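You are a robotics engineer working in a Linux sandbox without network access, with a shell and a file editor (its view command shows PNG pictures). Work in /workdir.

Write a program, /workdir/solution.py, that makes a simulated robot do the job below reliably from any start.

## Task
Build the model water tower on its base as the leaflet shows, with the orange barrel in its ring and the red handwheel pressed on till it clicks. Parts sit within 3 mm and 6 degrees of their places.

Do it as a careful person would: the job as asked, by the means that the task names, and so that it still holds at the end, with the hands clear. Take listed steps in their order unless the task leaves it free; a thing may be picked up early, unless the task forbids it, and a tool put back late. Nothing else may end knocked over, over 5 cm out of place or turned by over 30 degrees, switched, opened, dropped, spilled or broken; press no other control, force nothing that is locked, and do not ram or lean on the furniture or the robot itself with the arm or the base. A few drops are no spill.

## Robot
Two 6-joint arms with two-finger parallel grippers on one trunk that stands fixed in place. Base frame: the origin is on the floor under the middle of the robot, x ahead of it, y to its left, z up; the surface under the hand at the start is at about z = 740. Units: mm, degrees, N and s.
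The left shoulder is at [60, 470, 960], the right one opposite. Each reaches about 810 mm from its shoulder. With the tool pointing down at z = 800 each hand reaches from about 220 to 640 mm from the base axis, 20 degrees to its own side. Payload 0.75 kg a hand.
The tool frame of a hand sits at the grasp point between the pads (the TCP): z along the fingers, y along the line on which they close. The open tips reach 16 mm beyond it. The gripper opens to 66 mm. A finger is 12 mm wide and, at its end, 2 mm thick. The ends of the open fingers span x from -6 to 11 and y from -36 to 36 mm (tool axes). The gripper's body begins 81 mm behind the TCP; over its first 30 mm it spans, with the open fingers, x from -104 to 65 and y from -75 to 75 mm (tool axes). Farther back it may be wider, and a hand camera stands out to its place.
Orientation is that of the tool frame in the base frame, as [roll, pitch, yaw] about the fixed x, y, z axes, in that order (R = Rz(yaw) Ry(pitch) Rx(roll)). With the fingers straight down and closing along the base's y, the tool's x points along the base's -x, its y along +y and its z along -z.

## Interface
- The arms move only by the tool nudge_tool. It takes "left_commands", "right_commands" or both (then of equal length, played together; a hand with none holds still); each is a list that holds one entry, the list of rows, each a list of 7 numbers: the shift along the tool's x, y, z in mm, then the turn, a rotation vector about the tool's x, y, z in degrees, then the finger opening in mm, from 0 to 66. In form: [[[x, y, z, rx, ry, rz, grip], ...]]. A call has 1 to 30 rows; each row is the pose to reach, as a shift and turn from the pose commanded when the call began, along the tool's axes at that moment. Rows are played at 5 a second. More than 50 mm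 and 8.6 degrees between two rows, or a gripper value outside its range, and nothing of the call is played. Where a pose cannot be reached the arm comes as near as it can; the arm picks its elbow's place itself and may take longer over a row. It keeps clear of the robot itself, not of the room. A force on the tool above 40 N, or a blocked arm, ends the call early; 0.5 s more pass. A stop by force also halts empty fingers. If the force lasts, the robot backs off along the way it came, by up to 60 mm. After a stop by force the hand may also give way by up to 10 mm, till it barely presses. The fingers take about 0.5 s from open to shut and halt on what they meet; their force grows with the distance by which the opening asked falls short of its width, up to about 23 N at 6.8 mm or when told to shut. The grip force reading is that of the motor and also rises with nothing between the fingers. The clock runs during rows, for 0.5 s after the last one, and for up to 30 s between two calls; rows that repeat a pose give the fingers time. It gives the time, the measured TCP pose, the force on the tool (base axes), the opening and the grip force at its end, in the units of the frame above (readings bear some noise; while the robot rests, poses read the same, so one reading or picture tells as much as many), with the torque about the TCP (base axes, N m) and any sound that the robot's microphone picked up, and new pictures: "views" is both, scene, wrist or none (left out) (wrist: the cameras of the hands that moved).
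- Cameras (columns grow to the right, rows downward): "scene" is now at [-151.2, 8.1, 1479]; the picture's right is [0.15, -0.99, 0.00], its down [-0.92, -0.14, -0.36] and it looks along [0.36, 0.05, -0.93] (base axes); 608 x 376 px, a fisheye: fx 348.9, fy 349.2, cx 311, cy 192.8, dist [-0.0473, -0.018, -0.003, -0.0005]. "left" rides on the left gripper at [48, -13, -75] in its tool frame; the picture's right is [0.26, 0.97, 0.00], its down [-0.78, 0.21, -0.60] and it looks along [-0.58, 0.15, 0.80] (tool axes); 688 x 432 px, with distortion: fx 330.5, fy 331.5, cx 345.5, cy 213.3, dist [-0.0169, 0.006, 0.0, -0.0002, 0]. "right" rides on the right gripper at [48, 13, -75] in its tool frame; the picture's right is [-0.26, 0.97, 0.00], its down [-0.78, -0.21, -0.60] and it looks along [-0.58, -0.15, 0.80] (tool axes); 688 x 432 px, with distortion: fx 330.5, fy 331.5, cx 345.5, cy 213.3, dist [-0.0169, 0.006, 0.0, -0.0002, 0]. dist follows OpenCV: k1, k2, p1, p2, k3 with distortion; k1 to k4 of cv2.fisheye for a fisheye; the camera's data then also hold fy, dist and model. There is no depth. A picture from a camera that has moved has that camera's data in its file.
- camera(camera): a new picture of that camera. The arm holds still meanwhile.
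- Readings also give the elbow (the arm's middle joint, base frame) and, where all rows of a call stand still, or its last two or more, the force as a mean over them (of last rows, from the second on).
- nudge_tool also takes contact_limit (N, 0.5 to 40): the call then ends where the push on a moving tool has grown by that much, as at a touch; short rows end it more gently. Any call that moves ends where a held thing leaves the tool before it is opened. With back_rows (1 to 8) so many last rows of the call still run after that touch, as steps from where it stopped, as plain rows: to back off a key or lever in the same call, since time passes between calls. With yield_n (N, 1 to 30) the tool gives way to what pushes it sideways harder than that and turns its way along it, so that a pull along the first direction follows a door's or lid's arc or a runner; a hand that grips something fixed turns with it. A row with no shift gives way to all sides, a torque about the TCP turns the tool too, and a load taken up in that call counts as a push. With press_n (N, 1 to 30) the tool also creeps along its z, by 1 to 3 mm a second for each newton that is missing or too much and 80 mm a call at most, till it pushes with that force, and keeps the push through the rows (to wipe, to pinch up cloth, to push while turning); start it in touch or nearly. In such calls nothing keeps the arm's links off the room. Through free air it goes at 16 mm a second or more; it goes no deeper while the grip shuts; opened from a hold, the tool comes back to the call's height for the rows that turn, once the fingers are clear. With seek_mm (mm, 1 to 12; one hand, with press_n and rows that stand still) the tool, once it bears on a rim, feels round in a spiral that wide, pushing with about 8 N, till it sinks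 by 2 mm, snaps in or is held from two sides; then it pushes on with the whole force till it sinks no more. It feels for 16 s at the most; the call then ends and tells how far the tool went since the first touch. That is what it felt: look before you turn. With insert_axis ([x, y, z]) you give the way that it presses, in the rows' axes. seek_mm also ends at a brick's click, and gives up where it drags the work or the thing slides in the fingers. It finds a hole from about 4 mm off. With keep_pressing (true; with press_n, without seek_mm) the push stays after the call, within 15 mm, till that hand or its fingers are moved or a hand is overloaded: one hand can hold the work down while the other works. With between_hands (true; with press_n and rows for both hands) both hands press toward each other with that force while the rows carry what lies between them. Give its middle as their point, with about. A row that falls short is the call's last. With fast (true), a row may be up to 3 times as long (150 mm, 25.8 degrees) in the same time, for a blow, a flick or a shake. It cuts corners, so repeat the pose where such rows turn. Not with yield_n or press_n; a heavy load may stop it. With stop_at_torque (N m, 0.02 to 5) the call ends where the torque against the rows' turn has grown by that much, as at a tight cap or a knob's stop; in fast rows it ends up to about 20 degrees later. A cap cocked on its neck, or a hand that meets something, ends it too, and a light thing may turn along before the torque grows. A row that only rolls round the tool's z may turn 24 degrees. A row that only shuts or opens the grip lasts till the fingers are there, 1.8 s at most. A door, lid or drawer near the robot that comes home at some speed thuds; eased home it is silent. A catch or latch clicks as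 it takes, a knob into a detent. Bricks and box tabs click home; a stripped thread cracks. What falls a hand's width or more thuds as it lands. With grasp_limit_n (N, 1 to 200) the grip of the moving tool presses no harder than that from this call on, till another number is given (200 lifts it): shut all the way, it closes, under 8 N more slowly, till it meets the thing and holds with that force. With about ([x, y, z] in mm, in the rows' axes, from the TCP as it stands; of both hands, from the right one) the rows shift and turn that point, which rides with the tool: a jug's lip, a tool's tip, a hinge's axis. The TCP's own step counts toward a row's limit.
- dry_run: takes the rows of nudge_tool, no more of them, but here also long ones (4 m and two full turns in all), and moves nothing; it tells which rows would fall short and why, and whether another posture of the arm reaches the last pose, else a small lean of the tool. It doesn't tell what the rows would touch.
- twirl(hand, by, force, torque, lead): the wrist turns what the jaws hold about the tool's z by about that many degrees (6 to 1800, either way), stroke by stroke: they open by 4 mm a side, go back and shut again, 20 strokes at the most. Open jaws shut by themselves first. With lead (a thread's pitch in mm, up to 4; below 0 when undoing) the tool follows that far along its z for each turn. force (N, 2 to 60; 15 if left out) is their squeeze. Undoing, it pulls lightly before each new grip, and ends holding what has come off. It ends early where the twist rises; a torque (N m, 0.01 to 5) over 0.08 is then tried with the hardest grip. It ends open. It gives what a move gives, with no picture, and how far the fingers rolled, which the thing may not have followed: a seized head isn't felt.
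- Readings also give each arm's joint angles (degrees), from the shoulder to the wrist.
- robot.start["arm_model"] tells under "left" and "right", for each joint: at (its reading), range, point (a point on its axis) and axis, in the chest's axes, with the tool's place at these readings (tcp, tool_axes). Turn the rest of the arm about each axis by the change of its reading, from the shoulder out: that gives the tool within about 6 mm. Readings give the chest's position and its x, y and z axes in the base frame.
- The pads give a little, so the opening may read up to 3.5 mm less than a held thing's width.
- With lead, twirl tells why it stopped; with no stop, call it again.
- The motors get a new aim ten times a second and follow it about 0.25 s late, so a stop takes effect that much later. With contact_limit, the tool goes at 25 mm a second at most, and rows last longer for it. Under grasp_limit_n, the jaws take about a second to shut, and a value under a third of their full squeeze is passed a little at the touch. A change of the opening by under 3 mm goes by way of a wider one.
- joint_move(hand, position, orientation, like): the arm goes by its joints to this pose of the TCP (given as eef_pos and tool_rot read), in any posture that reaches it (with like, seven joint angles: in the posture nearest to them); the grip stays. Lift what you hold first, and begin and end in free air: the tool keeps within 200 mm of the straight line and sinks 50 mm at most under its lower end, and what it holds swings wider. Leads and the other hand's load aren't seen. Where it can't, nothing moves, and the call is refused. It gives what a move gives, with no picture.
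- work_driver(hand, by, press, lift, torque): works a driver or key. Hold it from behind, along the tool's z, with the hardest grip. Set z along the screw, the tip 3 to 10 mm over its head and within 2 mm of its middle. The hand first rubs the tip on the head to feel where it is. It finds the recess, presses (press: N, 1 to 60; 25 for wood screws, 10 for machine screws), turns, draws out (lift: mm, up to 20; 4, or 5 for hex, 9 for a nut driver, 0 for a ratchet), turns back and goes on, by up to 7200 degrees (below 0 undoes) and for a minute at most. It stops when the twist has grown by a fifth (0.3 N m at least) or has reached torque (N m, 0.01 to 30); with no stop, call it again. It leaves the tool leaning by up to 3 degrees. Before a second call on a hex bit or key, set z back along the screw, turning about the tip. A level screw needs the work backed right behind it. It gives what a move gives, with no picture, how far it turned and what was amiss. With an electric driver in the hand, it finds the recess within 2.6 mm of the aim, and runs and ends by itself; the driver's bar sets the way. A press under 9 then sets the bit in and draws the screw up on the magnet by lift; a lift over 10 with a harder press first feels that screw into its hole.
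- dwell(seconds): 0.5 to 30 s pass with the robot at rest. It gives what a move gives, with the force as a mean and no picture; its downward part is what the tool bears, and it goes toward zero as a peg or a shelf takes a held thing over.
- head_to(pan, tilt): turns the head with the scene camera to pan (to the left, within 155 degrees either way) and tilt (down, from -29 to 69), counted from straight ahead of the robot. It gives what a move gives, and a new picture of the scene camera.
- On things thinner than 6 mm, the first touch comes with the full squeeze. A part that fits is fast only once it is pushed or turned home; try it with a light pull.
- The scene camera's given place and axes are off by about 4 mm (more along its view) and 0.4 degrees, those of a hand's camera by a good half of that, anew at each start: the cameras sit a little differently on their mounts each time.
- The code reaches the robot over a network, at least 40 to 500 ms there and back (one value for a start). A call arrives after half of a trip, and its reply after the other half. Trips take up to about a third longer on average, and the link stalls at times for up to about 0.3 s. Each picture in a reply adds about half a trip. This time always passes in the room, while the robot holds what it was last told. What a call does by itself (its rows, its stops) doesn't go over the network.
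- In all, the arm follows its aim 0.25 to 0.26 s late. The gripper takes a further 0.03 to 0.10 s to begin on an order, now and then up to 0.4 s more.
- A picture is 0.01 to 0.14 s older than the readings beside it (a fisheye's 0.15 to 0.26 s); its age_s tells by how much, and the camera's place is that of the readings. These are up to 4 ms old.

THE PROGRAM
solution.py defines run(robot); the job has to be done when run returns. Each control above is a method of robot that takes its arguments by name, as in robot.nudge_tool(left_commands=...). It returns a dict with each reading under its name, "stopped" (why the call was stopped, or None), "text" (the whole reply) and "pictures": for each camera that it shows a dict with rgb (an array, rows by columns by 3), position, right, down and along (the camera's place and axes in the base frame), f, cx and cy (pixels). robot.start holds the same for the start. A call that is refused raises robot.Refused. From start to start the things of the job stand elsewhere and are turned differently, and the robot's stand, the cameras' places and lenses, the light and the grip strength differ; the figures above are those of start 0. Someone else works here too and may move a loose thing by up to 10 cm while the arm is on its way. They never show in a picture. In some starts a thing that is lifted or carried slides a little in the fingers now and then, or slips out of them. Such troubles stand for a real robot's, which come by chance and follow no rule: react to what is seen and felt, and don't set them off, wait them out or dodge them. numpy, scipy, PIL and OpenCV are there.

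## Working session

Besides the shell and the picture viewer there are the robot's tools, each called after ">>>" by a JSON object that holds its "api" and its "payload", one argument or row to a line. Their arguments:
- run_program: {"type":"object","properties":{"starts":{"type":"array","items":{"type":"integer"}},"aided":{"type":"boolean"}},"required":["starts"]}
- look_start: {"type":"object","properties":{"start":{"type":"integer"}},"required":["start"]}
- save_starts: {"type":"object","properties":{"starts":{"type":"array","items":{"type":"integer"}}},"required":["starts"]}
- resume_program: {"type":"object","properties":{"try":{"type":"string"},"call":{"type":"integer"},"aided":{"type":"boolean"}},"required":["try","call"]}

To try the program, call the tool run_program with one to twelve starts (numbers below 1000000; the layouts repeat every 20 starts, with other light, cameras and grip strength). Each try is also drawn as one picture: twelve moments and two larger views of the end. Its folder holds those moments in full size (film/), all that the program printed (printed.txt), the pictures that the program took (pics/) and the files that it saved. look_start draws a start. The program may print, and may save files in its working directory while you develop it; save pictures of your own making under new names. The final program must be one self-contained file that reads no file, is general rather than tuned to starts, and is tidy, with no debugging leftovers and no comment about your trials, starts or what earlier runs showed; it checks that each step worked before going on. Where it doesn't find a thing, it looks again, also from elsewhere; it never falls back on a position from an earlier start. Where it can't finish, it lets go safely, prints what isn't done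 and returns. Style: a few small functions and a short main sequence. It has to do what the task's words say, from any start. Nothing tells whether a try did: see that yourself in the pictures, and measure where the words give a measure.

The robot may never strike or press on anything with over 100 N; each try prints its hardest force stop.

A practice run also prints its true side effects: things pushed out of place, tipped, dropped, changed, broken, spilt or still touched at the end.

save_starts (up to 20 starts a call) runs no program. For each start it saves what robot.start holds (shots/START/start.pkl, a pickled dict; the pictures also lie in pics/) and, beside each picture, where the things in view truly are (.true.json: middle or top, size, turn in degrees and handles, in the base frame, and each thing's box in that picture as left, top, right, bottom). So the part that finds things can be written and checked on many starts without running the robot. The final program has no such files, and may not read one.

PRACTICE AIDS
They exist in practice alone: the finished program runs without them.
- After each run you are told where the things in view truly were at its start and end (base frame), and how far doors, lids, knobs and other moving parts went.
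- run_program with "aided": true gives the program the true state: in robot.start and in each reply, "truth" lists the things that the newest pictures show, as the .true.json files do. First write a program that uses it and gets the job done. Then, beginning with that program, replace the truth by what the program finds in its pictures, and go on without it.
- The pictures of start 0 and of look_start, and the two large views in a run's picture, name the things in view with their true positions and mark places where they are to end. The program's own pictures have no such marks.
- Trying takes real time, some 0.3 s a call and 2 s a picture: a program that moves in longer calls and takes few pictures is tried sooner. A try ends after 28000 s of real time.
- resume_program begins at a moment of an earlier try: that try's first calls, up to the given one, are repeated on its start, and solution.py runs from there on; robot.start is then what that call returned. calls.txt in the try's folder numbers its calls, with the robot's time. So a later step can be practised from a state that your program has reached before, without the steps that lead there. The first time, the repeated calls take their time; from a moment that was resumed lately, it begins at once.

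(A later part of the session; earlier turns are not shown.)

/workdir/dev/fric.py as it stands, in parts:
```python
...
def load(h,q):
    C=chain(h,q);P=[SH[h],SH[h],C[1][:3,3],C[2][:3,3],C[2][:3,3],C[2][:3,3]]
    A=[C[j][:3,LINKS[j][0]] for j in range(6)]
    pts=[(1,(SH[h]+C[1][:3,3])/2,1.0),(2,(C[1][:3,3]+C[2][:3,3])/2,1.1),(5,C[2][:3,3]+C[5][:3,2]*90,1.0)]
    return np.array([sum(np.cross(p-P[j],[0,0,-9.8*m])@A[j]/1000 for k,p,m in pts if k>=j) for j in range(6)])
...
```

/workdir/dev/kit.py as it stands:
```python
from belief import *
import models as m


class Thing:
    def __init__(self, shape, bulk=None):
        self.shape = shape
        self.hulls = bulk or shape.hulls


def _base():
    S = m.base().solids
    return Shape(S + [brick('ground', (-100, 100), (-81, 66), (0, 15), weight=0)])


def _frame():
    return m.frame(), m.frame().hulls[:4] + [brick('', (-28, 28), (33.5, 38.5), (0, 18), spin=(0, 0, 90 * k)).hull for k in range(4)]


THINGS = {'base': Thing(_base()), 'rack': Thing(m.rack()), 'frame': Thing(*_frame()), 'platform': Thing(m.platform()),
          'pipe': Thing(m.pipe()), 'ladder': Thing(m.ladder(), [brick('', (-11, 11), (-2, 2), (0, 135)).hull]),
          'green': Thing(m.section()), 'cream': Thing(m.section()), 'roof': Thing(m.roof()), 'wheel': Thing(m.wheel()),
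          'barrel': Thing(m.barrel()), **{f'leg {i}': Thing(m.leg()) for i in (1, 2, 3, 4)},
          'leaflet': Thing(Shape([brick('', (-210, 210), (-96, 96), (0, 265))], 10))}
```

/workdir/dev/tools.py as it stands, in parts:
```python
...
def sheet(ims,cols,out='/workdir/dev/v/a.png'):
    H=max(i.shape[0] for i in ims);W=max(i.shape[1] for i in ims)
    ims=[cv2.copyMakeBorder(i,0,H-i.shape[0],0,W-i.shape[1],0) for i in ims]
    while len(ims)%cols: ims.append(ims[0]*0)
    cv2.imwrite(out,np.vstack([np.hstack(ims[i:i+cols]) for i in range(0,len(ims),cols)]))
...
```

```bash
cd /workdir/dev; cat cell.py
```

```text
from kit import *
from vis import *


# ---------------------------------------------------------------- keeping clear

TABLE = 740
ROOM = [brick('dark', (-300, 195), (-700, 700), (700, 840)).hull, brick('dark', (0, 900), (-900, -690), (700, 1300)).hull]
FOREARM_HULL = brick('dark', (-30, 30), (-30, 30), (-260, 30)).hull
FAR = 30


class Trouble(Exception):
    """A step didn't go as it should."""


def clearance(scene, centres, radii):
    """The least gap between each set of balls and the table or the hulls of a scene, up to FAR."""
    gaps = np.minimum(centres[..., 2] - TABLE - radii, FAR)
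    radii = np.broadcast_to(radii, gaps.shape)
    for hulls, T in scene:
        corners = apply(T, np.vstack([hull.corners for hull in hulls]))
        near = np.maximum(corners.min(0) - centres, centres - corners.max(0)).max(-1) - radii < FAR
        if near.any():
            local = apply(inv(T), centres[near])
            gaps[near] = np.minimum(gaps[near], np.min([hull.gap(local) for hull in hulls], 0) - radii[near])
    return gaps.min(-1)


def arm_scene(hand, q, opening):
    frames = joint_frames(hand, q)
    return [(BODY_HULLS + finger_hulls(round(opening)), frames[-1]), ([FOREARM_HULL], frames[3])]


def stepped(hand, corners, length, angle):
    """Postures along straight lines between the corners, no farther apart than that; the first is left out."""
    path = []
    for start, end in zip(corners, corners[1:]):
        T = forward(hand, np.linspace(start, end, 5))
        steps = twist(inv(T[:-1]) @ T[1:])
        count = 4 * max(norm(steps[:, :3], axis=1).max() / length, norm(steps[:, 3:], axis=1).max() / angle)
        path += list(np.linspace(start, end, int(count) + 2)[1:])


def park_posture(hand):
    return inverse(hand, shifted(pointing(0, 5)[0], np.add(SHOULDER[hand], (240, 0, 120)) * [1, 0.85, 1]))


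# ---------------------------------------------------------------- the robot and its room

class Cell:
    def __init__(self, robot):
        self.robot, self.belief = robot, Belief()
        self.known, self.command, self.width, self.reply = [], {}, {}, None
        self.grip = dict.fromkeys(HANDS, OPEN)
        self.trim = {hand: np.zeros((2, 6)) for hand in HANDS}
        self.take(robot.start)

    def take(self, reply):
        self.reply = reply
        for hand in HANDS:
            T = pose(reply[hand + '_eef_pos'], Rotation.from_euler('xyz', reply[hand + '_tool_rot'], True).as_rotvec(True))
            self.belief.read(hand, inverse(hand, T))
            self.width[hand] = reply[hand + '_gripper_width']

    def put(self, name, parent, T, spread):
        self.belief.set(name, parent, T, spread)
        self.known += [name] * (name not in self.known)

    def where(self, name):
        return self.belief.where(name)

    def held(self, hand):
        return [name for name in self.known if self.belief.parent[name] == hand]

    def scene(self, without=()):
        """The hulls of the things and of the arms, each group with its pose."""
        things = [(THINGS[name].hulls, self.where(name)) for name in self.known
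                  if name not in without and self.belief.parent[name] not in without]
        return things + [part for hand in HANDS if hand not in without
                         for part in arm_scene(hand, self.belief.posture(hand), self.width[hand])]

    def room_for(self, hand, q, scene, opening=None, loaded=True):
        """The clearance of an arm, and of what it holds, in each of the postures."""
        balls = [hand_balls(round(opening or self.width[hand]))]
        for name in self.held(hand) if loaded else ():
            points = apply(self.belief.value[name], thinned(THINGS[name].shape.points, 80))
            balls.append(np.c_[points, np.ones(len(points))])
        return clearance(scene + [(ROOM, np.eye(4))], *arm_balls(hand, q, np.vstack(balls)))

    # moving

    def restart(self, hand):
        """Gives the arm a known command that holds it where it is."""
        q = self.belief.joints[hand]
        self.command[hand] = q - friction_band(hand, q)[0]
        T = forward(hand, self.command[hand])
        self.take(self.robot.joint_move(hand=hand, position=T[:3, 3].tolist(),
                                        orientation=Rotation.from_matrix(T[:3, :3]).as_euler('xyz', True).tolist()))

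    def play(self, hand, commands, look=False, **options):
        """Sends joint commands as rows of nudge_tool."""
        commands = stepped(hand, [self.command[hand], *commands], 46, 8)
        for first in range(0, len(commands), 30):
            batch = commands[first:first + 30]
            rows = twist(inv(forward(hand, self.command[hand])) @ forward(hand, batch))
            views = {'views': 'wrist'} if look and first + 30 >= len(commands) else {}
            rows = np.c_[rows, np.full(len(rows), self.grip[hand])]
            self.take(self.robot.nudge_tool(**{hand + '_commands': [rows.tolist()]}, **views, **options))
            self.command[hand] = batch[-1]
            stopped = self.reply['stopped']
            if stopped:
                self.restart(hand)
                raise Trouble(f'the {hand} arm was stopped: {stopped}')

    def follow(self, hand, path, look=False, free=True):
        """Leads the arm through true postures, each joint along the leading edge of its friction band.

        In the end the command relaxes to the band's middle, where the joints don't creep."""
        wanted = path - self.belief.joint_error(hand, path)
        middle, half = friction_band(hand, wanted)
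        steps = np.diff(np.vstack([self.belief.joints[hand], wanted]), axis=0)
        way = np.sign(steps) * (abs(steps) > 0.012)
        for i in range(1, len(way)):
            way[i] = np.where(way[i], way[i], way[i - 1])
        rest = wanted - middle + self.trim[hand][0]
        edge = rest + way * np.maximum(half + self.trim[hand][1], 0)
        self.play(hand, [*edge, edge[-1], edge[-1], rest[-1]], look)
        miss = np.clip(wanted[-1] - self.belief.joints[hand], -0.6, 0.6)
        if free:
            self.trim[hand] = 0.95 * self.trim[hand] + [0.4 * miss * abs(way[-1]), 0.3 * miss * way[-1]]

    def posture_for(self, hand, T):
        q = inverse(hand, T @ inv(self.belief.value[hand]))
        if np.isnan(q).any() or (q < LOWEST - 5).any() or (q > HIGHEST + 4).any():
            raise Trouble(f'the {hand} arm cannot reach far enough')
        return q

    def slide(self, hand, T, step=12, **options):
        """Moves the tool along a straight line."""
        start = self.where(hand)
        way = twist(inv(start) @ T)
        count = int(max(norm(way[:3]) / step, norm(way[3:]) / 4)) + 1
        poses = np.array([start @ moved(way * (i + 1) / count) for i in range(count)])
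        self.follow(hand, self.posture_for(hand, poses), **options)

    def is_clear(self, hand, corners, scene):
        path = np.vstack([corners[0], stepped(hand, corners, 12, 4)])
        gaps = self.room_for(hand, path, scene)
        covered = np.r_[0, np.cumsum(norm(np.diff(forward(hand, path)[:, :3, 3], axis=0), axis=1))]
        wanted = np.minimum(gaps[0] + 0.15 * covered, gaps[-1] + 0.15 * (covered[-1] - covered))
        return (gaps > np.minimum(wanted, 20) - 2).all()

    def route(self, hand, goal):
        """Corners of a clear way to a posture: straight, or by way of higher postures."""
        scene, start = self.scene([hand]), self.belief.posture(hand)

        def ways_out(q):
            T = forward(hand, q)
            home = unit(np.subtract(SHOULDER[hand], T[:3, 3]) * [1, 1, 0])
            above = [inverse(hand, shifted(raised(T, up), back * home)) for up, back in
                     ((50, 0), (60, 50), (120, 20), (130, 90), (200, 60), (200, 150))]
            above += [q - [0, lift, -bend, 0, 0, 0] for lift, bend in ((8, 0), (16, 4), (28, 10))]
            return [[]] + [[via] for via in above if np.isfinite(strain(via)) and self.is_clear(hand, [q, via], scene)]

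        if self.is_clear(hand, [start, goal], scene):
            return [start, goal]
        routes = [[start, *out, *middle, *back, goal] for out, middle, back in
                  product(ways_out(start), ([], [park_posture(hand)]), ways_out(goal))]
        for corners in sorted(routes, key=lambda r: norm(np.diff(r, axis=0) * [3, 3, 2, 1, 1, 0.5], axis=1).sum()):
            if self.is_clear(hand, corners, scene):
                return corners
        raise Trouble(f'no clear way for the {hand} arm')

    def travel(self, hand, goal, look=False):
        corners, path = self.route(hand, goal), []
        for start, end in zip(corners, corners[1:]):
            line = np.vstack([start, stepped(hand, [start, end], 40, 7.5)])
            path += [0.6 * line[0] + 0.4 * line[1], *line[1:-1], 0.3 * line[-2] + 0.7 * line[-1], line[-1]]
        self.follow(hand, np.array(path), look)

    def park(self, hand):
        if abs(self.belief.posture(hand) - park_posture(hand)).max() > 8:
            self.travel(hand, park_posture(hand))

    def make_room(self, hand, postures):
        """Parks the other arm if it is in the way of these postures."""
        other = OTHER[hand]
        if self.room_for(hand, postures, arm_scene(other, self.belief.posture(other), self.width[other])).min() < FAR - 5:
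            self.park(other)

    def set_grip(self, hand, opening, look=False):
        self.grip[hand] = opening
        self.play(hand, [self.command[hand]] * 3, look)

    # seeing

    def picture(self, camera):
        pictures = self.reply.get('pictures', {})
        view = View(pictures.pop(camera) if camera in pictures else self.robot.camera(camera=camera)['pictures'][camera])
        view.eye = camera + ' eye'
        return view

    def screens(self, eye, without):
        back = inv(self.where(eye))
        own = self.belief.parent[eye]
        screens = [(hulls, back @ T, 1.0) for hulls, T in self.scene([without, own])]
        if own in HANDS:
            screens += [(finger_hulls(round(self.width[own])), back @ self.where(own), 1.0)]
        return screens

    def measure(self, view, name):
        """Fits a thing near where it is believed to be. None: not in view; False: not there."""
        prior, spread = self.belief.between(view.eye, name), self.belief.doubt(view.eye, name)[0]
        T, information, match, count = fit(view, THINGS[name].shape, prior, spread, self.screens(view.eye, name))
        self.last = match, count
        if count < 30:
            return None
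        if match < 0.3:
            return False
        self.belief.update(view.eye, name, T, information)
        return True

    def measure_mount(self, view, hand):
        """Learns from the open fingers how the camera sits on the hand."""
        prior, spread = self.belief.between(view.eye, hand), self.belief.doubt(view.eye, hand)[0]
        T, information, match, _ = fit(view, finger_shape(), prior, spread, starts=[pose((0, 0, z)) for z in (-3, 0, 3)])
        self.last = match, twist(inv(prior) @ T)
        if match > 0.45:
            self.belief.update(view.eye, hand, T, information / 4)


# ---------------------------------------------------------------- viewpoints

GAZE = unit(np.array([0, -0.2, 1]))
VIEW_TURNS = every(pointing(np.arange(0, 360, 20), [0, 12, 24, 36, 48, 60, 72]), turn(2, [0, 40, -40, 90, -90]))


def in_sight(eye, points, scene):
    """Which points a hand's camera at that pose has between its open fingers, with nothing before them."""
    x, y, z = apply(inv(eye), points).T
    seen = (abs(y) < 0.6 * z) & ((abs(x) < 0.3 * z) | (y < -0.3 * z) & (abs(x) < 0.9 * z))
    for hulls, T in scene:
        back = inv(T)
        for hull in hulls:
            seen &= ~hull.hides((back @ eye)[:3, 3], apply(back, points), -0.5)
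    return seen


def viewpoint(cell, hand, points, scene, distance=170, elevation=45, unlike=(), hiding=None):
    """The best posture from which a hand's camera sees the points, and from other sides than the unlike ones."""
    eyes = VIEW_TURNS @ MOUNT[hand]
    sights = np.tile(eyes[:, :3, :3] @ GAZE, (3, 1))
    reach = np.repeat([distance, 1.3 * distance, 1.8 * distance], len(eyes))
    tools = shifted(np.tile(VIEW_TURNS, (3, 1, 1)), points.mean(0) - reach[:, None] * sights - np.tile(eyes[:, :3, 3], (3, 1)))
    q = inverse(hand, tools)
    cost = (strain(q) + 2.5 * (reach / distance - 1) + ((np.degrees(np.arcsin(-sights[:, 2])) - elevation) / 25) ** 2
            + np.nan_to_num(abs(q - cell.belief.posture(hand)).max(1)) / 200)
    for sight in unlike:
        cost += 3 * np.exp(-(norm(sights - sight, axis=1) / 0.5) ** 2)
    order = np.argsort(cost)[:min(np.isfinite(cost).sum(), 400)]
    order = order[cell.room_for(hand, q[order], scene, OPEN) > 22] if len(order) else order
    best = np.inf, None
    for i in order[:60]:
        if cost[i] < best[0]:
            seen = in_sight(tools[i] @ MOUNT[hand], points, scene if hiding is None else hiding).mean()
            best = min(best, (cost[i] + 8 * (1 - seen) if seen > 0.3 else np.inf, q[i]), key=lambda b: b[0])
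    return best[1]
```

```bash
cd /workdir/dev; cat kit.py models.py tools.py mock0.py collect1.py plot.py; cat ../solution.py
```

```text
from belief import *
import models as m


class Thing:
    def __init__(self, shape, bulk=None):
        self.shape = shape
        self.hulls = bulk or shape.hulls


def _base():
    S = m.base().solids
    return Shape(S + [brick('ground', (-100, 100), (-81, 66), (0, 15), weight=0)])


def _frame():
    return m.frame(), m.frame().hulls[:4] + [brick('', (-28, 28), (33.5, 38.5), (0, 18), spin=(0, 0, 90 * k)).hull for k in range(4)]


THINGS = {'base': Thing(_base()), 'rack': Thing(m.rack()), 'frame': Thing(*_frame()), 'platform': Thing(m.platform()),
          'pipe': Thing(m.pipe()), 'ladder': Thing(m.ladder(), [brick('', (-11, 11), (-2, 2), (0, 135)).hull]),
          'green': Thing(m.section()), 'cream': Thing(m.section()), 'roof': Thing(m.roof()), 'wheel': Thing(m.wheel()),
          'barrel': Thing(m.barrel()), **{f'leg {i}': Thing(m.leg()) for i in (1, 2, 3, 4)},
          'leaflet': Thing(Shape([brick('', (-210, 210), (-96, 96), (0, 265))], 10))}
from tools import *
import inspect
defaults=lambda f:{k:v.default for k,v in inspect.signature(f).parameters.items()}
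def cup(z0,z1,outer,mouth,hole,sink): return [(outer,z0),(outer,z1),(mouth,z1),(hole,z1-sink),(hole,z0)]
def base(p=36,z0=15,zs=30.9,so=10.4,sm=6.8,sh=5.2,sk=1.6,zo=28.9,oo=10.6,om=6.8,oh=5.2,ok=1.6,ly=-58.5,zl=24.9,la=9,lo=6.1,lm=3.8,lh=2.4,lk=1.4,rx=-74,ry=-35,zr=20.5,ro=14.7,rm=11.6,vx=73.8,vy=-30,vw=10.9,zv=30.2,sr=2.7,zp=39,pr=2.9,pz=18.5,px=62):
    S=[squared('stone',cup(z0,zs,so,sm,sh,sk),(x,y,0)) for x in(-p,p) for y in(-p,p)]
    S+=[lathed('stone',cup(z0,zo,oo,om,oh,ok)),squared('stone',cup(z0,zl,lo,lm,lh,lk),(0,ly,0),longer=(la,0)),
        lathed('stone',[(ro,z0),(ro,zr),(rm,zr),(rm,z0)],(rx,ry,0)),
        squared('green',[(vw,z0),(vw,zv)],(vx,vy,0)),lathed('steel',[(sr,zv),(sr,zp)],(vx,vy,0),sides=12),
        lathed('blue',[(pr,10),(pr,px)],(0,0,pz),(0,90,0),sides=12)]
    return Shape(S)
def leg(a=5,c=8,c0=43,c1=45,zs=104,r=3,zt=110.5,rt=1.2,top=114,fa=4.9,fz=1.5):
    return Shape([squared('rust',[(fa,0),(a,fz),(a,c0)]),squared('rust',[(c,c0),(c,c1)]),squared('rust',[(a,c1),(a,zs)]),lathed('rust',[(r,zs),(r,zt),(rt,top)],sides=12)])
def pipe(r=5,top=137,c=1,cz=1):
    return Shape([lathed('blue',[(r-c,0),(r,cz),(r,top-cz),(r-c,top)],sides=16)])
def ladder(w=9.5,a=1.5,b=2,top=135,r0=10,dr=7.8,rr=1,c=1.5):
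    return Shape([squared('yellow',[(.6,0),(a,c),(a,top-c),(.6,top)],(x,0,0),longer=(0,b-a)) for x in(-w,w)]+[lathed('yellow',[(rr,a-w),(rr,w-a)],(0,0,r0+dr*i),(0,90,0),sides=8,weight=.5) for i in range(16)])
def frame(p=36,o=8,i=6,H=18,t=2.5,u=3,v=3):
    S=[squared('steel',[(o,0),(o,H),(i,H),(i,0)],(x,y,0)) for x in(-p,p) for y in(-p,p)]
    for k in range(4):
        S+=[brick('steel',(o-p,p-o),(p-t,p+t),z,spin=(0,0,90*k)) for z in((0,v),(H-u,H))]
    return Shape(S)
def platform(w=52,zd=7,p=36,hr=3.3,br=23,zb=16,bc=1,bm=7.3,bh=5.5,bk=2,ly=-58.5,lx=15,lw=6.5,lt=2.5,l0=3,l1=7,zr=22,rt=1,ri=1,gx=16):
    S=[brick('deck',(-w,w),(-w,w),(0,zd)),lathed('steel',[(br,zd),(br,zb-bc),(br-bc,zb),(bm,zb),(bh,zb-bk),(bh,zd)]),
       squared('steel',[(lw,l0),(lw,l1),(lw-lt,l1),(lw-lt,l0)],(0,ly,0),longer=(lx-lw,0))]
    S+=[lathed('hole',[(hr,zd-1),(hr,zd+.1)],(x,y,0),sides=12) for x in(-p,p) for y in(-p,p)]
    e=w-ri
    S+=[brick('steel',(-e,e),(e-rt,e+rt),(zr-2*rt,zr),spin=(0,0,k),weight=.5) for k in(0,90,-90)]+[brick('steel',(s*gx,s*e),(-e-rt,-e+rt),(zr-2*rt,zr),weight=.5) for s in(1,-1)]
    return Shape(S)
def section(r=28,h=35,br=23.5,top=43,c=1,s=1):
    return Shape([lathed('green',[(r,0),(r,h-s),(r-s,h)],sides=32),lathed('steel',[(br,h),(br,top-c),(br-c,top)],sides=32)])
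def roof(r=30,h=10,kr=6,kz=26,top=41,c=2):
    return Shape([lathed('red',[(r,0),(r,h),(kr,kz)],sides=32),lathed('red',[(kr,kz),(kr,top-c),(kr-c,top)],sides=16)])
def wheel(r=14,i=11,z0=4,top=12,hr=6.3,hh=3.2,ht=11.9):
    return Shape([lathed('red',[(r,z0),(r,top),(i,top),(i,z0)]),lathed('red',[(hr,0),(hr,ht),(hh,ht),(hh,0)],sides=16)])
def barrel(r=11,top=32,c=1):
    return Shape([lathed('orange',[(r-c,0),(r,c),(r,top-c),(r-c,top)])])
def rack(lx=75,p=53.3,z0=8,z1=24,o=9,m=7,py=60,po=10,pm=7.5,pz=24,ay=-40,ao=6.5,am=4.5,al=10,az=24,w=110,ax=0.1,px=0.1):
    S=[squared('wood',[(o,z0),(o,z1),(m,z1),(m,z0)],(lx,p*k,0)) for k in(-1.5,-.5,.5,1.5)]
    S+=[lathed('wood',[(po,z0),(po,pz),(pm,pz),(pm,z0)],(px,py,0)),squared('wood',[(ao,z0),(ao,az),(am,az),(am,z0)],(ax,ay,0),longer=(0,al)),brick('wood',(-w,w),(-w,w),(0,z0),weight=.3)]
    return Shape(S)
def fingers(zt=16,a0=-4,a1=6,yt=33,tt=2,zk=-41,b0=-13,b1=22,yk=33,tk=12):
    return Shape([tapered('dark',(zk,b0,b1,*sorted((s*yk,s*(yk+tk)))),(zt,a0,a1,*sorted((s*yt,s*(yt+tt))))) for s in(1,-1)],1.0)
MT={'left':pose([47.8,-12.65,-74.5],[-31.15,-23.97,72.4]),'right':pose([47.8,12.65,-74.5],[-25.7,-33.35,100.76])}
def finger_hulls(g=66):
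    d=(g-66)/2
    return [tapered('dark',*[(z,a,b,*sorted((s*(c+d),s*(e+d)))) for z,a,b,c,e in sec]).hull for s in(1,-1) for sec in([(-42,-21.6,19.5,39,59),(16,-1.5,8.4,33,35.3)],[(-85,-30,30,40,62),(-50,-25,30,39,62),(-42,-21.6,21,39,59)])]
import sys,json,pickle,glob
sys.path.insert(0,'/workdir/dev')
from vis import *
import kin
np.set_printoptions(precision=2,suppress=True,linewidth=200)
def loadpic(f):
    f=f.replace('.png','');d=json.load(open(f+'.json'));d['rgb']=cv2.imread(f+'.png')[:,:,::-1].copy();return d
def draw(view,items,zoom=3,box=None,size=None,flip=True,screens=(),gain=1.0):
    pts=[]
    for shape,T in items:
        i=visible(view,shape,T,screens,3000)
        if len(i): pts.append(view.project(apply(T,shape.points[i])))
    P=np.vstack(pts) if pts else np.array([[0,0],view.size-1.])
    if box is None: box=np.r_[np.maximum(P.min(0)-15,0),np.minimum(P.max(0)+15,view.size)].astype(int)
    box=np.array(box)
    if size: zoom=size/max(box[2:]-box[:2])
    im=cv2.resize(np.clip(view.rgb[box[1]:box[3],box[0]:box[2],::-1]*float(gain),0,255).astype(np.uint8),None,fx=zoom,fy=zoom,interpolation=cv2.INTER_CUBIC)
    for p in ((P-box[:2]+.5)*zoom-.5).round().astype(int):
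        if 0<=p[0]<im.shape[1]-1 and 0<=p[1]<im.shape[0]-1: im[p[1]:p[1]+2,p[0]:p[0]+2]=(255,255,0) if pts else 0
    return im[::-1,::-1].copy() if flip else im
def sheet(ims,cols,out='/workdir/dev/v/a.png'):
    H=max(i.shape[0] for i in ims);W=max(i.shape[1] for i in ims)
    ims=[cv2.copyMakeBorder(i,0,H-i.shape[0],0,W-i.shape[1],0) for i in ims]
    while len(ims)%cols: ims.append(ims[0]*0)
    cv2.imwrite(out,np.vstack([np.hstack(ims[i:i+cols]) for i in range(0,len(ims),cols)]))
def tune(build,params,free,obs,rounds=3,spread=np.diag([3,3,3,2,2,2.])**2,quiet=False):
    """obs: list of [view,T,screens]; refines params and poses together"""
    params=dict(params)
    for rd in range(rounds):
        S=build(**params);dP=[]
        for k in free:
            S2=build(**dict(params,**{k:params[k]+.05}))
            a=np.concatenate([s.start for s in S2.solids]);b=np.concatenate([s.end for s in S2.solids])
            dP.append((a[S.edge]*(1-S.share)+b[S.edge]*S.share-S.points)/.05 if len(a)==sum(len(s.start) for s in S.solids) else 0*S.points)
        dP=np.stack(dP,-1);H=np.eye(len(free))*10;g=np.zeros(len(free));ms=[]
        for o in obs:
            v,T,scr=o[:3];i=visible(v,S,T,scr,1500)
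            if len(i)<20: continue
            o[1],_,m=refine(v,S,i,T,inv(spread),T,(1.6,1.1));ms.append(m)
            px,n,J,br=outline(v,S,i,o[1]);w=1.6 if rd<rounds-3 else 1.0
            off,cl=edge_peaks(v,px,n,br,5);pull=(cl*np.exp(-.5*(off/w)**2))**2;pull/=pull.sum(1)[:,None]+.08
            W=pull.sum(1);Wr=(pull*off).sum(1);Jp=np.einsum('nj,njk->nk',J[:,:3],dP[i])
            A=J.T@(J*W[:,None])+inv(spread)*.1;B=J.T@(Jp*W[:,None]);K=np.linalg.solve(A,B)
            H+=Jp.T@(Jp*W[:,None])-B.T@K;g+=Jp.T@Wr-K.T@(J.T@Wr)
        for k,d in zip(free,np.linalg.solve(H,g)): params[k]+=np.clip(d*1.3,-.5,.5)
    if not quiet: print('match',np.mean(ms).round(3),len(ms),{k:round(float(params[k]),2) for k in free})
    return params
import sys,pickle,json,copy
sys.path.insert(0,'/workdir/dev')
from arm import *
class Refused(Exception): pass
class Mock:
    Refused=Refused
    def __init__(s,n):
        s.start=pickle.load(open(f'/workdir/shots/{n}/start.pkl','rb'));s.truth=json.load(open(f'/workdir/shots/{n}/pics/000_scene.true.json'))['things'];s.start['truth']=s.truth
        s.pics=dict(s.start['pictures']);s.t=0;s.calls=0;s.npics=0;s.g={h:66 for h in HANDS}
        s.cmd={h:pose(s.start[h+'_eef_pos'],Rotation.from_euler('xyz',s.start[h+'_tool_rot'],True).as_rotvec(True)) for h in HANDS}
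        s.q={h:inverse(h,s.cmd[h]) for h in HANDS}
    def to(s,h,T):
        s.cmd[h]=T;q=inverse(h,T);assert np.isfinite(q).all();m,w=friction_band(h,q);s.q[h]=np.clip(s.q[h],q+m-w,q+m+w)
    def reply(s,cams=()):
        s.calls+=1;s.npics+=len(cams);r=dict(time_s=s.t,stopped=None,text='',truth=s.truth,pictures={c:s.pics[c] for c in cams})
        for h in HANDS:
            T=forward(h,s.q[h]);r[h+'_eef_pos']=T[:3,3].round(1).tolist();r[h+'_tool_rot']=Rotation.from_matrix(T[:3,:3]).as_euler('xyz',True).round(1).tolist();r[h+'_gripper_width']=s.g[h];r[h+'_contact_force']=[0,0,0]
        return r
    def joint_move(s,hand,position,orientation,**k): s.to(hand,pose(position,Rotation.from_euler('xyz',orientation,True).as_rotvec(True)));s.t+=1;return s.reply()
    def nudge_tool(s,views=None,**k):
        json.dumps(k)
        for h in HANDS:
            if h+'_commands' in k:
                rows=k[h+'_commands'][0];assert 1<=len(rows)<=30;T0=s.cmd[h]
                for r in rows:
                    T=T0@moved(r[:6]);d=twist(inv(s.cmd[h])@T);assert norm(d[:3])<50 and norm(d[3:])<8.6 and 0<=r[6]<=66,d;s.to(h,T);s.grip(h,r[6])
                s.t+=.2*len(rows)+.7;cam=h
        return s.reply([cam] if views else [])
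    def grip(s,h,g): s.g[h]=g
    def head_to(s,pan,tilt): return s.reply(['scene'])
    def dwell(s,seconds): s.t+=seconds;return s.reply()
    def camera(s,camera): s.npics+=1;return dict(pictures={camera:s.pics[camera]},text='')
import sys,pickle,time; sys.path.insert(0,'/workdir/dev')
from cell import *
cv2.setNumThreads(1);MOCK=False
NAMES={'tower base':'base','girder board':'rack','grey brace frame':'frame','tower platform':'platform','blue standpipe':'pipe','yellow model ladder':'ladder','green tank section':'green','cream tank section':'cream','red tank roof':'roof','red handwheel':'wheel','orange model barrel':'barrel','water tower leaflet':'leaflet'}
def from_truth(c,truth):
    n=0
    for t in truth:
        name=NAMES.get(t['name'])
        if t['name']=='tower leg': n+=1;name=f'leg {n}'
        if name is None or name in c.known: continue
        T=pose(t['centre'],[0,0,t['yaw']+(90 if name=='rack' else 0)])
        if name=='barrel' and t['tilt']>60: T=T@turn(0,90)
        T=T@pose([0,{'base':8,'platform':6.5}.get(name,0),-t['size'][2]/2]);k=t['tilt']%90+.3
        c.put(name,None,T,[1.5,1.5,.5+k/5,k,k,1] if name!='rack' else [1,1,.3,.2,.2,.5])
def run(robot):
    c=Cell(robot);log=[];moves=[];truths=[robot.start['truth']]
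    f0=c.follow
    def follow(hand,path,look=False,free=True):
        q0=c.belief.joints[hand].copy();w=path[-1]-c.belief.joint_error(hand,path[-1]);tr=c.trim[hand].copy();p=path[max(len(path)-3,0)]
        f0(hand,path,look,free);moves.append(dict(h=hand,q0=q0,w=w,q=c.belief.joints[hand].copy(),trim=tr,n=len(path),last=path[-1]-p))
    c.follow=follow
    def snap(h,tag):
        r=c.reply;p=dict(r['pictures'][h]);truths.append(r['truth']);v=c.picture(h)
        log.append(dict(h=h,tag=tag,pic=p,q={k:c.belief.joints[k].copy() for k in HANDS},width=dict(c.width),t=r['time_s']));return v
    for h in HANDS:
        c.measure_mount(snap(h,'start'),h);
    for h in HANDS: c.restart(h);c.park(h)
    c.take(robot.head_to(pan=0,tilt=48));snap('scene','scene');from_truth(c,truths[-1]);from_truth(c,truths[0])
    def look(h,name,unlike,**k):
        pts=apply(c.where(name),thinned(THINGS[name].shape.points,30))
        q=viewpoint(c,h,pts,c.scene(HANDS),unlike=unlike,hiding=c.scene([*HANDS,name]),**k)
        if q is None: print('no view',name);return
        c.make_room(h,q[None]);c.travel(h,q,True);v=snap(h,name);from_truth(c,truths[-1])
        unlike.append(c.where(h+' eye')[:3,:3]@GAZE);MOCK or c.measure(v,'base')
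        log[-1]['belief']=pickle.dumps(c.belief)
    def look(*a,look0=look,**k):
        try: look0(*a,**k)
        except Trouble as e: print(a[1],e)
    try:
        for h in HANDS:
            u=[]
            for e in (60,45,35,70,45): look(h,'base',u,distance=200,elevation=e)
            for i in range(8):
                d=np.random.RandomState(i).randn(3)*[1.5,1.5,3][i%3];T=shifted(c.where(h),d)
                for k in range(2): c.slide(h,T)
            for name in (['rack','leg 1','leg 3','pipe','ladder','wheel','barrel'] if h=='left' else ['frame','platform','green','cream','roof']):
                if name not in c.known: continue
                u=[]
                for e in ((55,30) if name!='rack' else (55,40,30)): look(h,name,u,distance={'rack':270,'wheel':130,'barrel':130,'roof':150,'green':150,'cream':150}.get(name,170),elevation=e)
            look(h,'base',[],distance=200)
            c.park(h)
    except Trouble as e: print(e)
    pickle.dump(dict(log=log,moves=moves,truths=truths,belief=c.belief),open('log.pkl','wb'));print('cpu',time.process_time())
import cv2,numpy as np
COL=[(200,0,0),(0,0,220),(0,150,0),(200,0,200),(0,160,220),(0,0,0),(150,150,0)]
def panel(series,title='',W=480,H=300,lim=None,lines=False):
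    im=np.full((H,W,3),255,np.uint8);P=np.vstack([np.c_[x,y] for x,y in series]);lo,hi=(P.min(0),P.max(0)) if lim is None else np.array(lim,float).reshape(2,2).T
    hi=np.maximum(hi,lo+1e-6);f=lambda p:np.c_[35+(p[:,0]-lo[0])/(hi[0]-lo[0])*(W-45),H-18-(p[:,1]-lo[1])/(hi[1]-lo[1])*(H-36)].astype(int)
    for a in(0,1):
        st=10**np.floor(np.log10((hi[a]-lo[a])/2));st*=2 if (hi[a]-lo[a])/st>10 else 1
        for v in np.arange(np.ceil(lo[a]/st),hi[a]/st+.01)*st:
            p=np.array([lo,hi]);p[:,a]=v;q=f(p);cv2.line(im,tuple(q[0]),tuple(q[1]),(120,)*3 if abs(v)<1e-9 else (225,)*3)
            cv2.putText(im,f'{v:.3g}',(q[0][0]-8,H-4) if a==0 else (0,q[0][1]+4),0,.33,(0,0,0))
    for i,(x,y) in enumerate(series):
        q=f(np.c_[x,y])
        if lines: cv2.polylines(im,[q.astype(np.int32)],False,COL[i%7])
        for p in q: cv2.circle(im,tuple(map(int,p)),2,COL[i%7],-1)
    cv2.putText(im,title,(45,13),0,.45,(0,0,0));return im
def save(ims,cols,out='/workdir/dev/v/a.png'):
    while len(ims)%cols: ims.append(ims[0]*0+255)
    cv2.imwrite(out,np.vstack([np.hstack(ims[i:i+cols]) for i in range(0,len(ims),cols)]))
import sys,pickle,time; sys.path.insert(0,'/workdir/dev')
from cell import *
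def run(robot):
    c=Cell(robot);log=[]
    for h in HANDS: c.restart(h)
    Q={'left':inverse('left',shifted(pointing(-40,35)[0],[470,140,960])),'right':inverse('right',shifted(pointing(30,15)[0],[430,-200,920]))}
    for h in HANDS: c.travel(h,Q[h])
    band={h:friction_band(h,Q[h]) for h in HANDS}
    def go(tag,us,extra=0):
        k={}
        for h in HANDS:
            cm=np.array([Q[h]-band[h][0]+u*np.maximum(band[h][1],.2)+np.sign(u)*extra*(abs(u)>.99) for u in us])
            k[h+'_commands']=[np.c_[twist(inv(forward(h,c.command[h]))@forward(h,cm)),np.full(len(us),66)].tolist()];c.command[h]=cm[-1]
        r=robot.nudge_tool(**k);c.take(r)
        log.append(dict(tag=tag,t=r['time_s'],cmd=dict(c.command),q=dict(c.belief.joints),j={h:r[h+'_joint angles'] for h in HANDS},f={h:r[h+'_contact_force'] for h in HANDS}))
    for u in np.r_[np.arange(0,2.5,.125),np.arange(2.5,-2.5,-.125),np.arange(-2.5,2.5,.125)]: go('stair',[u])
    for u in (3,1,-1,-3): go('x',[u])
    for i in range(20): go('hold',[-3])
    for u in (-1,1,2): go('x',[u])
    for i in range(20): go('hold',[2])
    go('x',[0])
    for i in range(24): s=(-1)**(i+1);go('rep',[s,s,s,0],.3)
    for i in range(16): s=(-1)**(i+1);go('rep2',[s]*8+[0],.3)
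    pickle.dump(dict(log=log,Q=Q,band=band),open('log.pkl','wb'))
```

```bash
cd /workdir; cat shots/0/pics/*scene*.true.json | head -c 5000; ls shots/0/pics; ls runs/010_start13 runs/010_start13/pics | head -80
```

```text
{"time_s": 0.0, "things": [{"name": "tower base", "centre": [412.0, -24.0, 759.0], "size": [201.0, 147.0, 39.0], "yaw": -164.0, "tilt": 0, "foot_top_z": [740.0, 779.0], "box": [323, 67, 388, 134]}, {"name": "tower leg", "centre": [530.0, 320.0, 805.0], "size": [16.0, 16.0, 114.0], "yaw": -90.0, "tilt": 0, "foot_top_z": [748.0, 862.0], "box": [228, 27, 241, 54]}, {"name": "tower leg", "centre": [530.0, 267.0, 805.0], "size": [16.0, 16.0, 114.0], "yaw": -90.0, "tilt": 0, "foot_top_z": [748.0, 862.0], "box": [248, 28, 259, 54]}, {"name": "tower leg", "centre": [530.0, 214.0, 805.0], "size": [16.0, 16.0, 114.0], "yaw": -90.0, "tilt": 0, "foot_top_z": [748.0, 862.0], "box": [267, 28, 276, 55]}, {"name": "tower leg", "centre": [530.0, 161.0, 805.0], "size": [16.0, 16.0, 114.0], "yaw": -90.0, "tilt": 0, "foot_top_z": [748.0, 862.0], "box": [288, 30, 294, 57]}, {"name": "grey brace frame", "centre": [545.0, -214.0, 761.0], "size": [88.0, 88.0, 18.0], "yaw": -14.0, "tilt": 9, "foot_top_z": [744.0, 778.0], "box": [403, 55, 441, 88]}, {"name": "tower platform", "centre": [568.0, -357.0, 767.0], "size": [104.0, 117.0, 22.0], "yaw": -160.0, "tilt": 0, "foot_top_z": [756.0, 778.0], "box": [446, 53, 492, 94]}, {"name": "blue standpipe", "centre": [455.0, 300.0, 816.0], "size": [10.0, 10.0, 137.0], "yaw": -90.0, "tilt": 0, "foot_top_z": [748.0, 885.0], "box": [225, 39, 242, 72]}, {"name": "yellow model ladder", "centre": [459.0, 200.0, 815.0], "size": [22.0, 4.0, 135.0], "yaw": -90.0, "tilt": 3, "foot_top_z": [748.0, 883.0], "box": [264, 39, 278, 74]}, {"name": "green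 tank section", "centre": [367.0, -301.0, 769.0], "size": [56.0, 56.0, 43.0], "yaw": -34.0, "tilt": 0, "foot_top_z": [748.0, 791.0], "box": [444, 111, 470, 139]}, {"name": "cream tank section", "centre": [409.0, -504.0, 761.0], "size": [56.0, 56.0, 43.0], "yaw": -4.0, "tilt": 0, "foot_top_z": [740.0, 783.0], "box": [504, 115, 528, 141]}, {"name": "red tank roof", "centre": [336.0, -403.0, 768.0], "size": [60.0, 60.0, 41.0], "yaw": -71.0, "tilt": 0, "foot_top_z": [748.0, 789.0], "box": [479, 133, 500, 156]}, {"name": "red handwheel", "centre": [456.0, 108.0, 746.0], "size": [28.0, 28.0, 12.0], "yaw": 87.0, "tilt": 0, "foot_top_z": [740.0, 752.0], "box": [300, 75, 311, 85]}, {"name": "tank board", "centre": [450.0, -289.0, 748.0], "size": [280.0, 250.0, 16.0], "yaw": -86.0, "tilt": 0, "foot_top_z": [740.0, 756.0], "box": [396, 65, 498, 148]}, {"name": "rusty roadside barrier", "centre": [605.0, 813.0, 752.0], "size": [144.0, 36.0, 24.0], "yaw": -86.0, "tilt": 0, "foot_top_z": [740.0, 764.0], "box": [102, 34, 137, 53]}, {"name": "green rag", "centre": [627.0, 526.0, 761.0], "corners": [[518.0, 537.0, 762.0], [543.0, 487.0, 759.0], [734.0, 489.0, 757.0], [742.0, 569.0, 752.0]], "top_z": 811.0, "own_corners": [[631.0, 587.0, 742.0], [545.0, 551.0, 742.0], [701.0, 547.0, 764.0], [729.0, 539.0, 741.0]], "lies_open": 0.24, "box": [165, 9, 209, 58]}]}000_left.json
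000_left.png
000_left.true.json
000_right.json
000_right.png
000_right.true.json
000_scene.json
000_scene.png
000_scene.true.json
runs/010_start13:
calls.txt
film
film.png
log.pkl
pics
printed.txt
solution.py

runs/010_start13/pics:
000_left.json
000_left.png
000_right.json
000_right.png
000_scene.json
000_scene.png
006_scene.json
006_scene.png
007_left.json
007_left.png
008_left.json
008_left.png
010_left.json
010_left.png
011_left.json
011_left.png
013_left.json
013_left.png
034_left.json
034_left.png
036_left.json
036_left.png
040_left.json
040_left.png
041_left.json
041_left.png
043_left.json
043_left.png
047_left.json
047_left.png
048_left.json
048_left.png
050_left.json
050_left.png
051_left.json
051_left.png
053_left.json
053_left.png
054_left.json
054_left.png
056_left.json
056_left.png
059_left.json
059_left.png
062_left.json
062_left.png
063_left.json
063_left.png
066_left.json
066_left.png
068_right.json
068_right.png
070_right.json
070_right.png
071_right.json
071_right.png
073_right.json
073_right.png
074_right.json
074_right.png
094_right.json
094_right.png
095_right.json
095_right.png
096_right.json
096_right.png
098_right.json
098_right.png
099_right.json
099_right.png
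```

```bash
cd /workdir; cat > dev/data10.py <<'EOF'
from tools import *
from belief import *
def load10(n):
    return pickle.load(open(f'/workdir/runs/010_start{n}/log.pkl','rb'))
EOF
cd dev; python -c "
from data10 import *
for n in (3,9,13):
    D=load10(n);print(n,[(i,e['h'][0],e['tag']) for i,e in enumerate(D['log'])])
D=load10(13)
ims=[cv2.resize(e['pic']['rgb'][::-1,::-1,::-1].copy(),None,fx=.55,fy=.55,interpolation=cv2.INTER_AREA) for e in D['log'] if e['h']!='scene' and e['tag'] not in('start','base')]
sheet(ims,5)
"; cat ../runs/010_start13/calls.txt | head -20
```

```text
3 [(0, 'l', 'start'), (1, 'r', 'start'), (2, 's', 'scene'), (3, 'l', 'base'), (4, 'l', 'base'), (5, 'l', 'base'), (6, 'l', 'base'), (7, 'l', 'base'), (8, 'l', 'rack'), (9, 'l', 'rack'), (10, 'l', 'rack'), (11, 'l', 'leg 1'), (12, 'l', 'leg 1'), (13, 'l', 'leg 3'), (14, 'l', 'leg 3'), (15, 'l', 'pipe'), (16, 'l', 'pipe'), (17, 'l', 'ladder'), (18, 'l', 'ladder'), (19, 'l', 'wheel'), (20, 'l', 'barrel'), (21, 'l', 'barrel'), (22, 'l', 'base'), (23, 'r', 'base'), (24, 'r', 'base'), (25, 'r', 'base'), (26, 'r', 'base'), (27, 'r', 'base'), (28, 'r', 'frame'), (29, 'r', 'frame'), (30, 'r', 'platform'), (31, 'r', 'platform'), (32, 'r', 'green'), (33, 'r', 'green'), (34, 'r', 'cream'), (35, 'r', 'cream'), (36, 'r', 'roof'), (37, 'r', 'roof'), (38, 'r', 'base')]
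9 [(0, 'l', 'start'), (1, 'r', 'start'), (2, 's', 'scene'), (3, 'l', 'base'), (4, 'l', 'base'), (5, 'l', 'base'), (6, 'l', 'base'), (7, 'l', 'base'), (8, 'l', 'rack'), (9, 'l', 'rack'), (10, 'l', 'rack'), (11, 'l', 'leg 1'), (12, 'l', 'leg 1'), (13, 'l', 'leg 3'), (14, 'l', 'leg 3'), (15, 'l', 'pipe'), (16, 'l', 'pipe'), (17, 'l', 'ladder'), (18, 'l', 'ladder'), (19, 'l', 'wheel'), (20, 'l', 'wheel'), (21, 'l', 'barrel'), (22, 'l', 'base'), (23, 'r', 'base'), (24, 'r', 'base'), (25, 'r', 'base'), (26, 'r', 'base'), (27, 'r', 'base'), (28, 'r', 'frame'), (29, 'r', 'frame'), (30, 'r', 'platform'), (31, 'r', 'platform'), (32, 'r', 'green'), (33, 'r', 'green'), (34, 'r', 'cream'), (35, 'r', 'cream'), (36, 'r', 'roof'), (37, 'r', 'roof'), (38, 'r', 'base')]
13 [(0, 'l', 'start'), (1, 'r', 'start'), (2, 's', 'scene'), (3, 'l', 'base'), (4, 'l', 'base'), (5, 'l', 'base'), (6, 'l', 'base'), (7, 'l', 'base'), (8, 'l', 'rack'), (9, 'l', 'rack'), (10, 'l', 'rack'), (11, 'l', 'leg 1'), (12, 'l', 'leg 1'), (13, 'l', 'leg 3'), (14, 'l', 'leg 3'), (15, 'l', 'pipe'), (16, 'l', 'pipe'), (17, 'l', 'ladder'), (18, 'l', 'ladder'), (19, 'l', 'wheel'), (20, 'l', 'wheel'), (21, 'l', 'barrel'), (22, 'l', 'barrel'), (23, 'l', 'base'), (24, 'r', 'base'), (25, 'r', 'base'), (26, 'r', 'base'), (27, 'r', 'base'), (28, 'r', 'base'), (29, 'r', 'frame'), (30, 'r', 'frame'), (31, 'r', 'platform'), (32, 'r', 'platform'), (33, 'r', 'green'), (34, 'r', 'green'), (35, 'r', 'cream'), (36, 'r', 'cream'), (37, 'r', 'roof'), (38, 'r', 'roof'), (39, 'r', 'base')]
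1 1.3 s joint_move
2 4.7 s nudge_tool
3 5.5 s joint_move
4 8.9 s nudge_tool
5 10.1 s head_to
6 14.5 s nudge_tool
7 20.3 s nudge_tool
8 24.9 s nudge_tool
9 29.8 s nudge_tool
10 32.7 s nudge_tool
11 34.2 s nudge_tool
12 35.6 s nudge_tool
13 37.0 s nudge_tool
14 38.5 s nudge_tool
15 40.1 s nudge_tool
16 41.5 s nudge_tool
17 42.9 s nudge_tool
18 44.3 s nudge_tool
19 45.7 s nudge_tool
20 47.1 s nudge_tool
```

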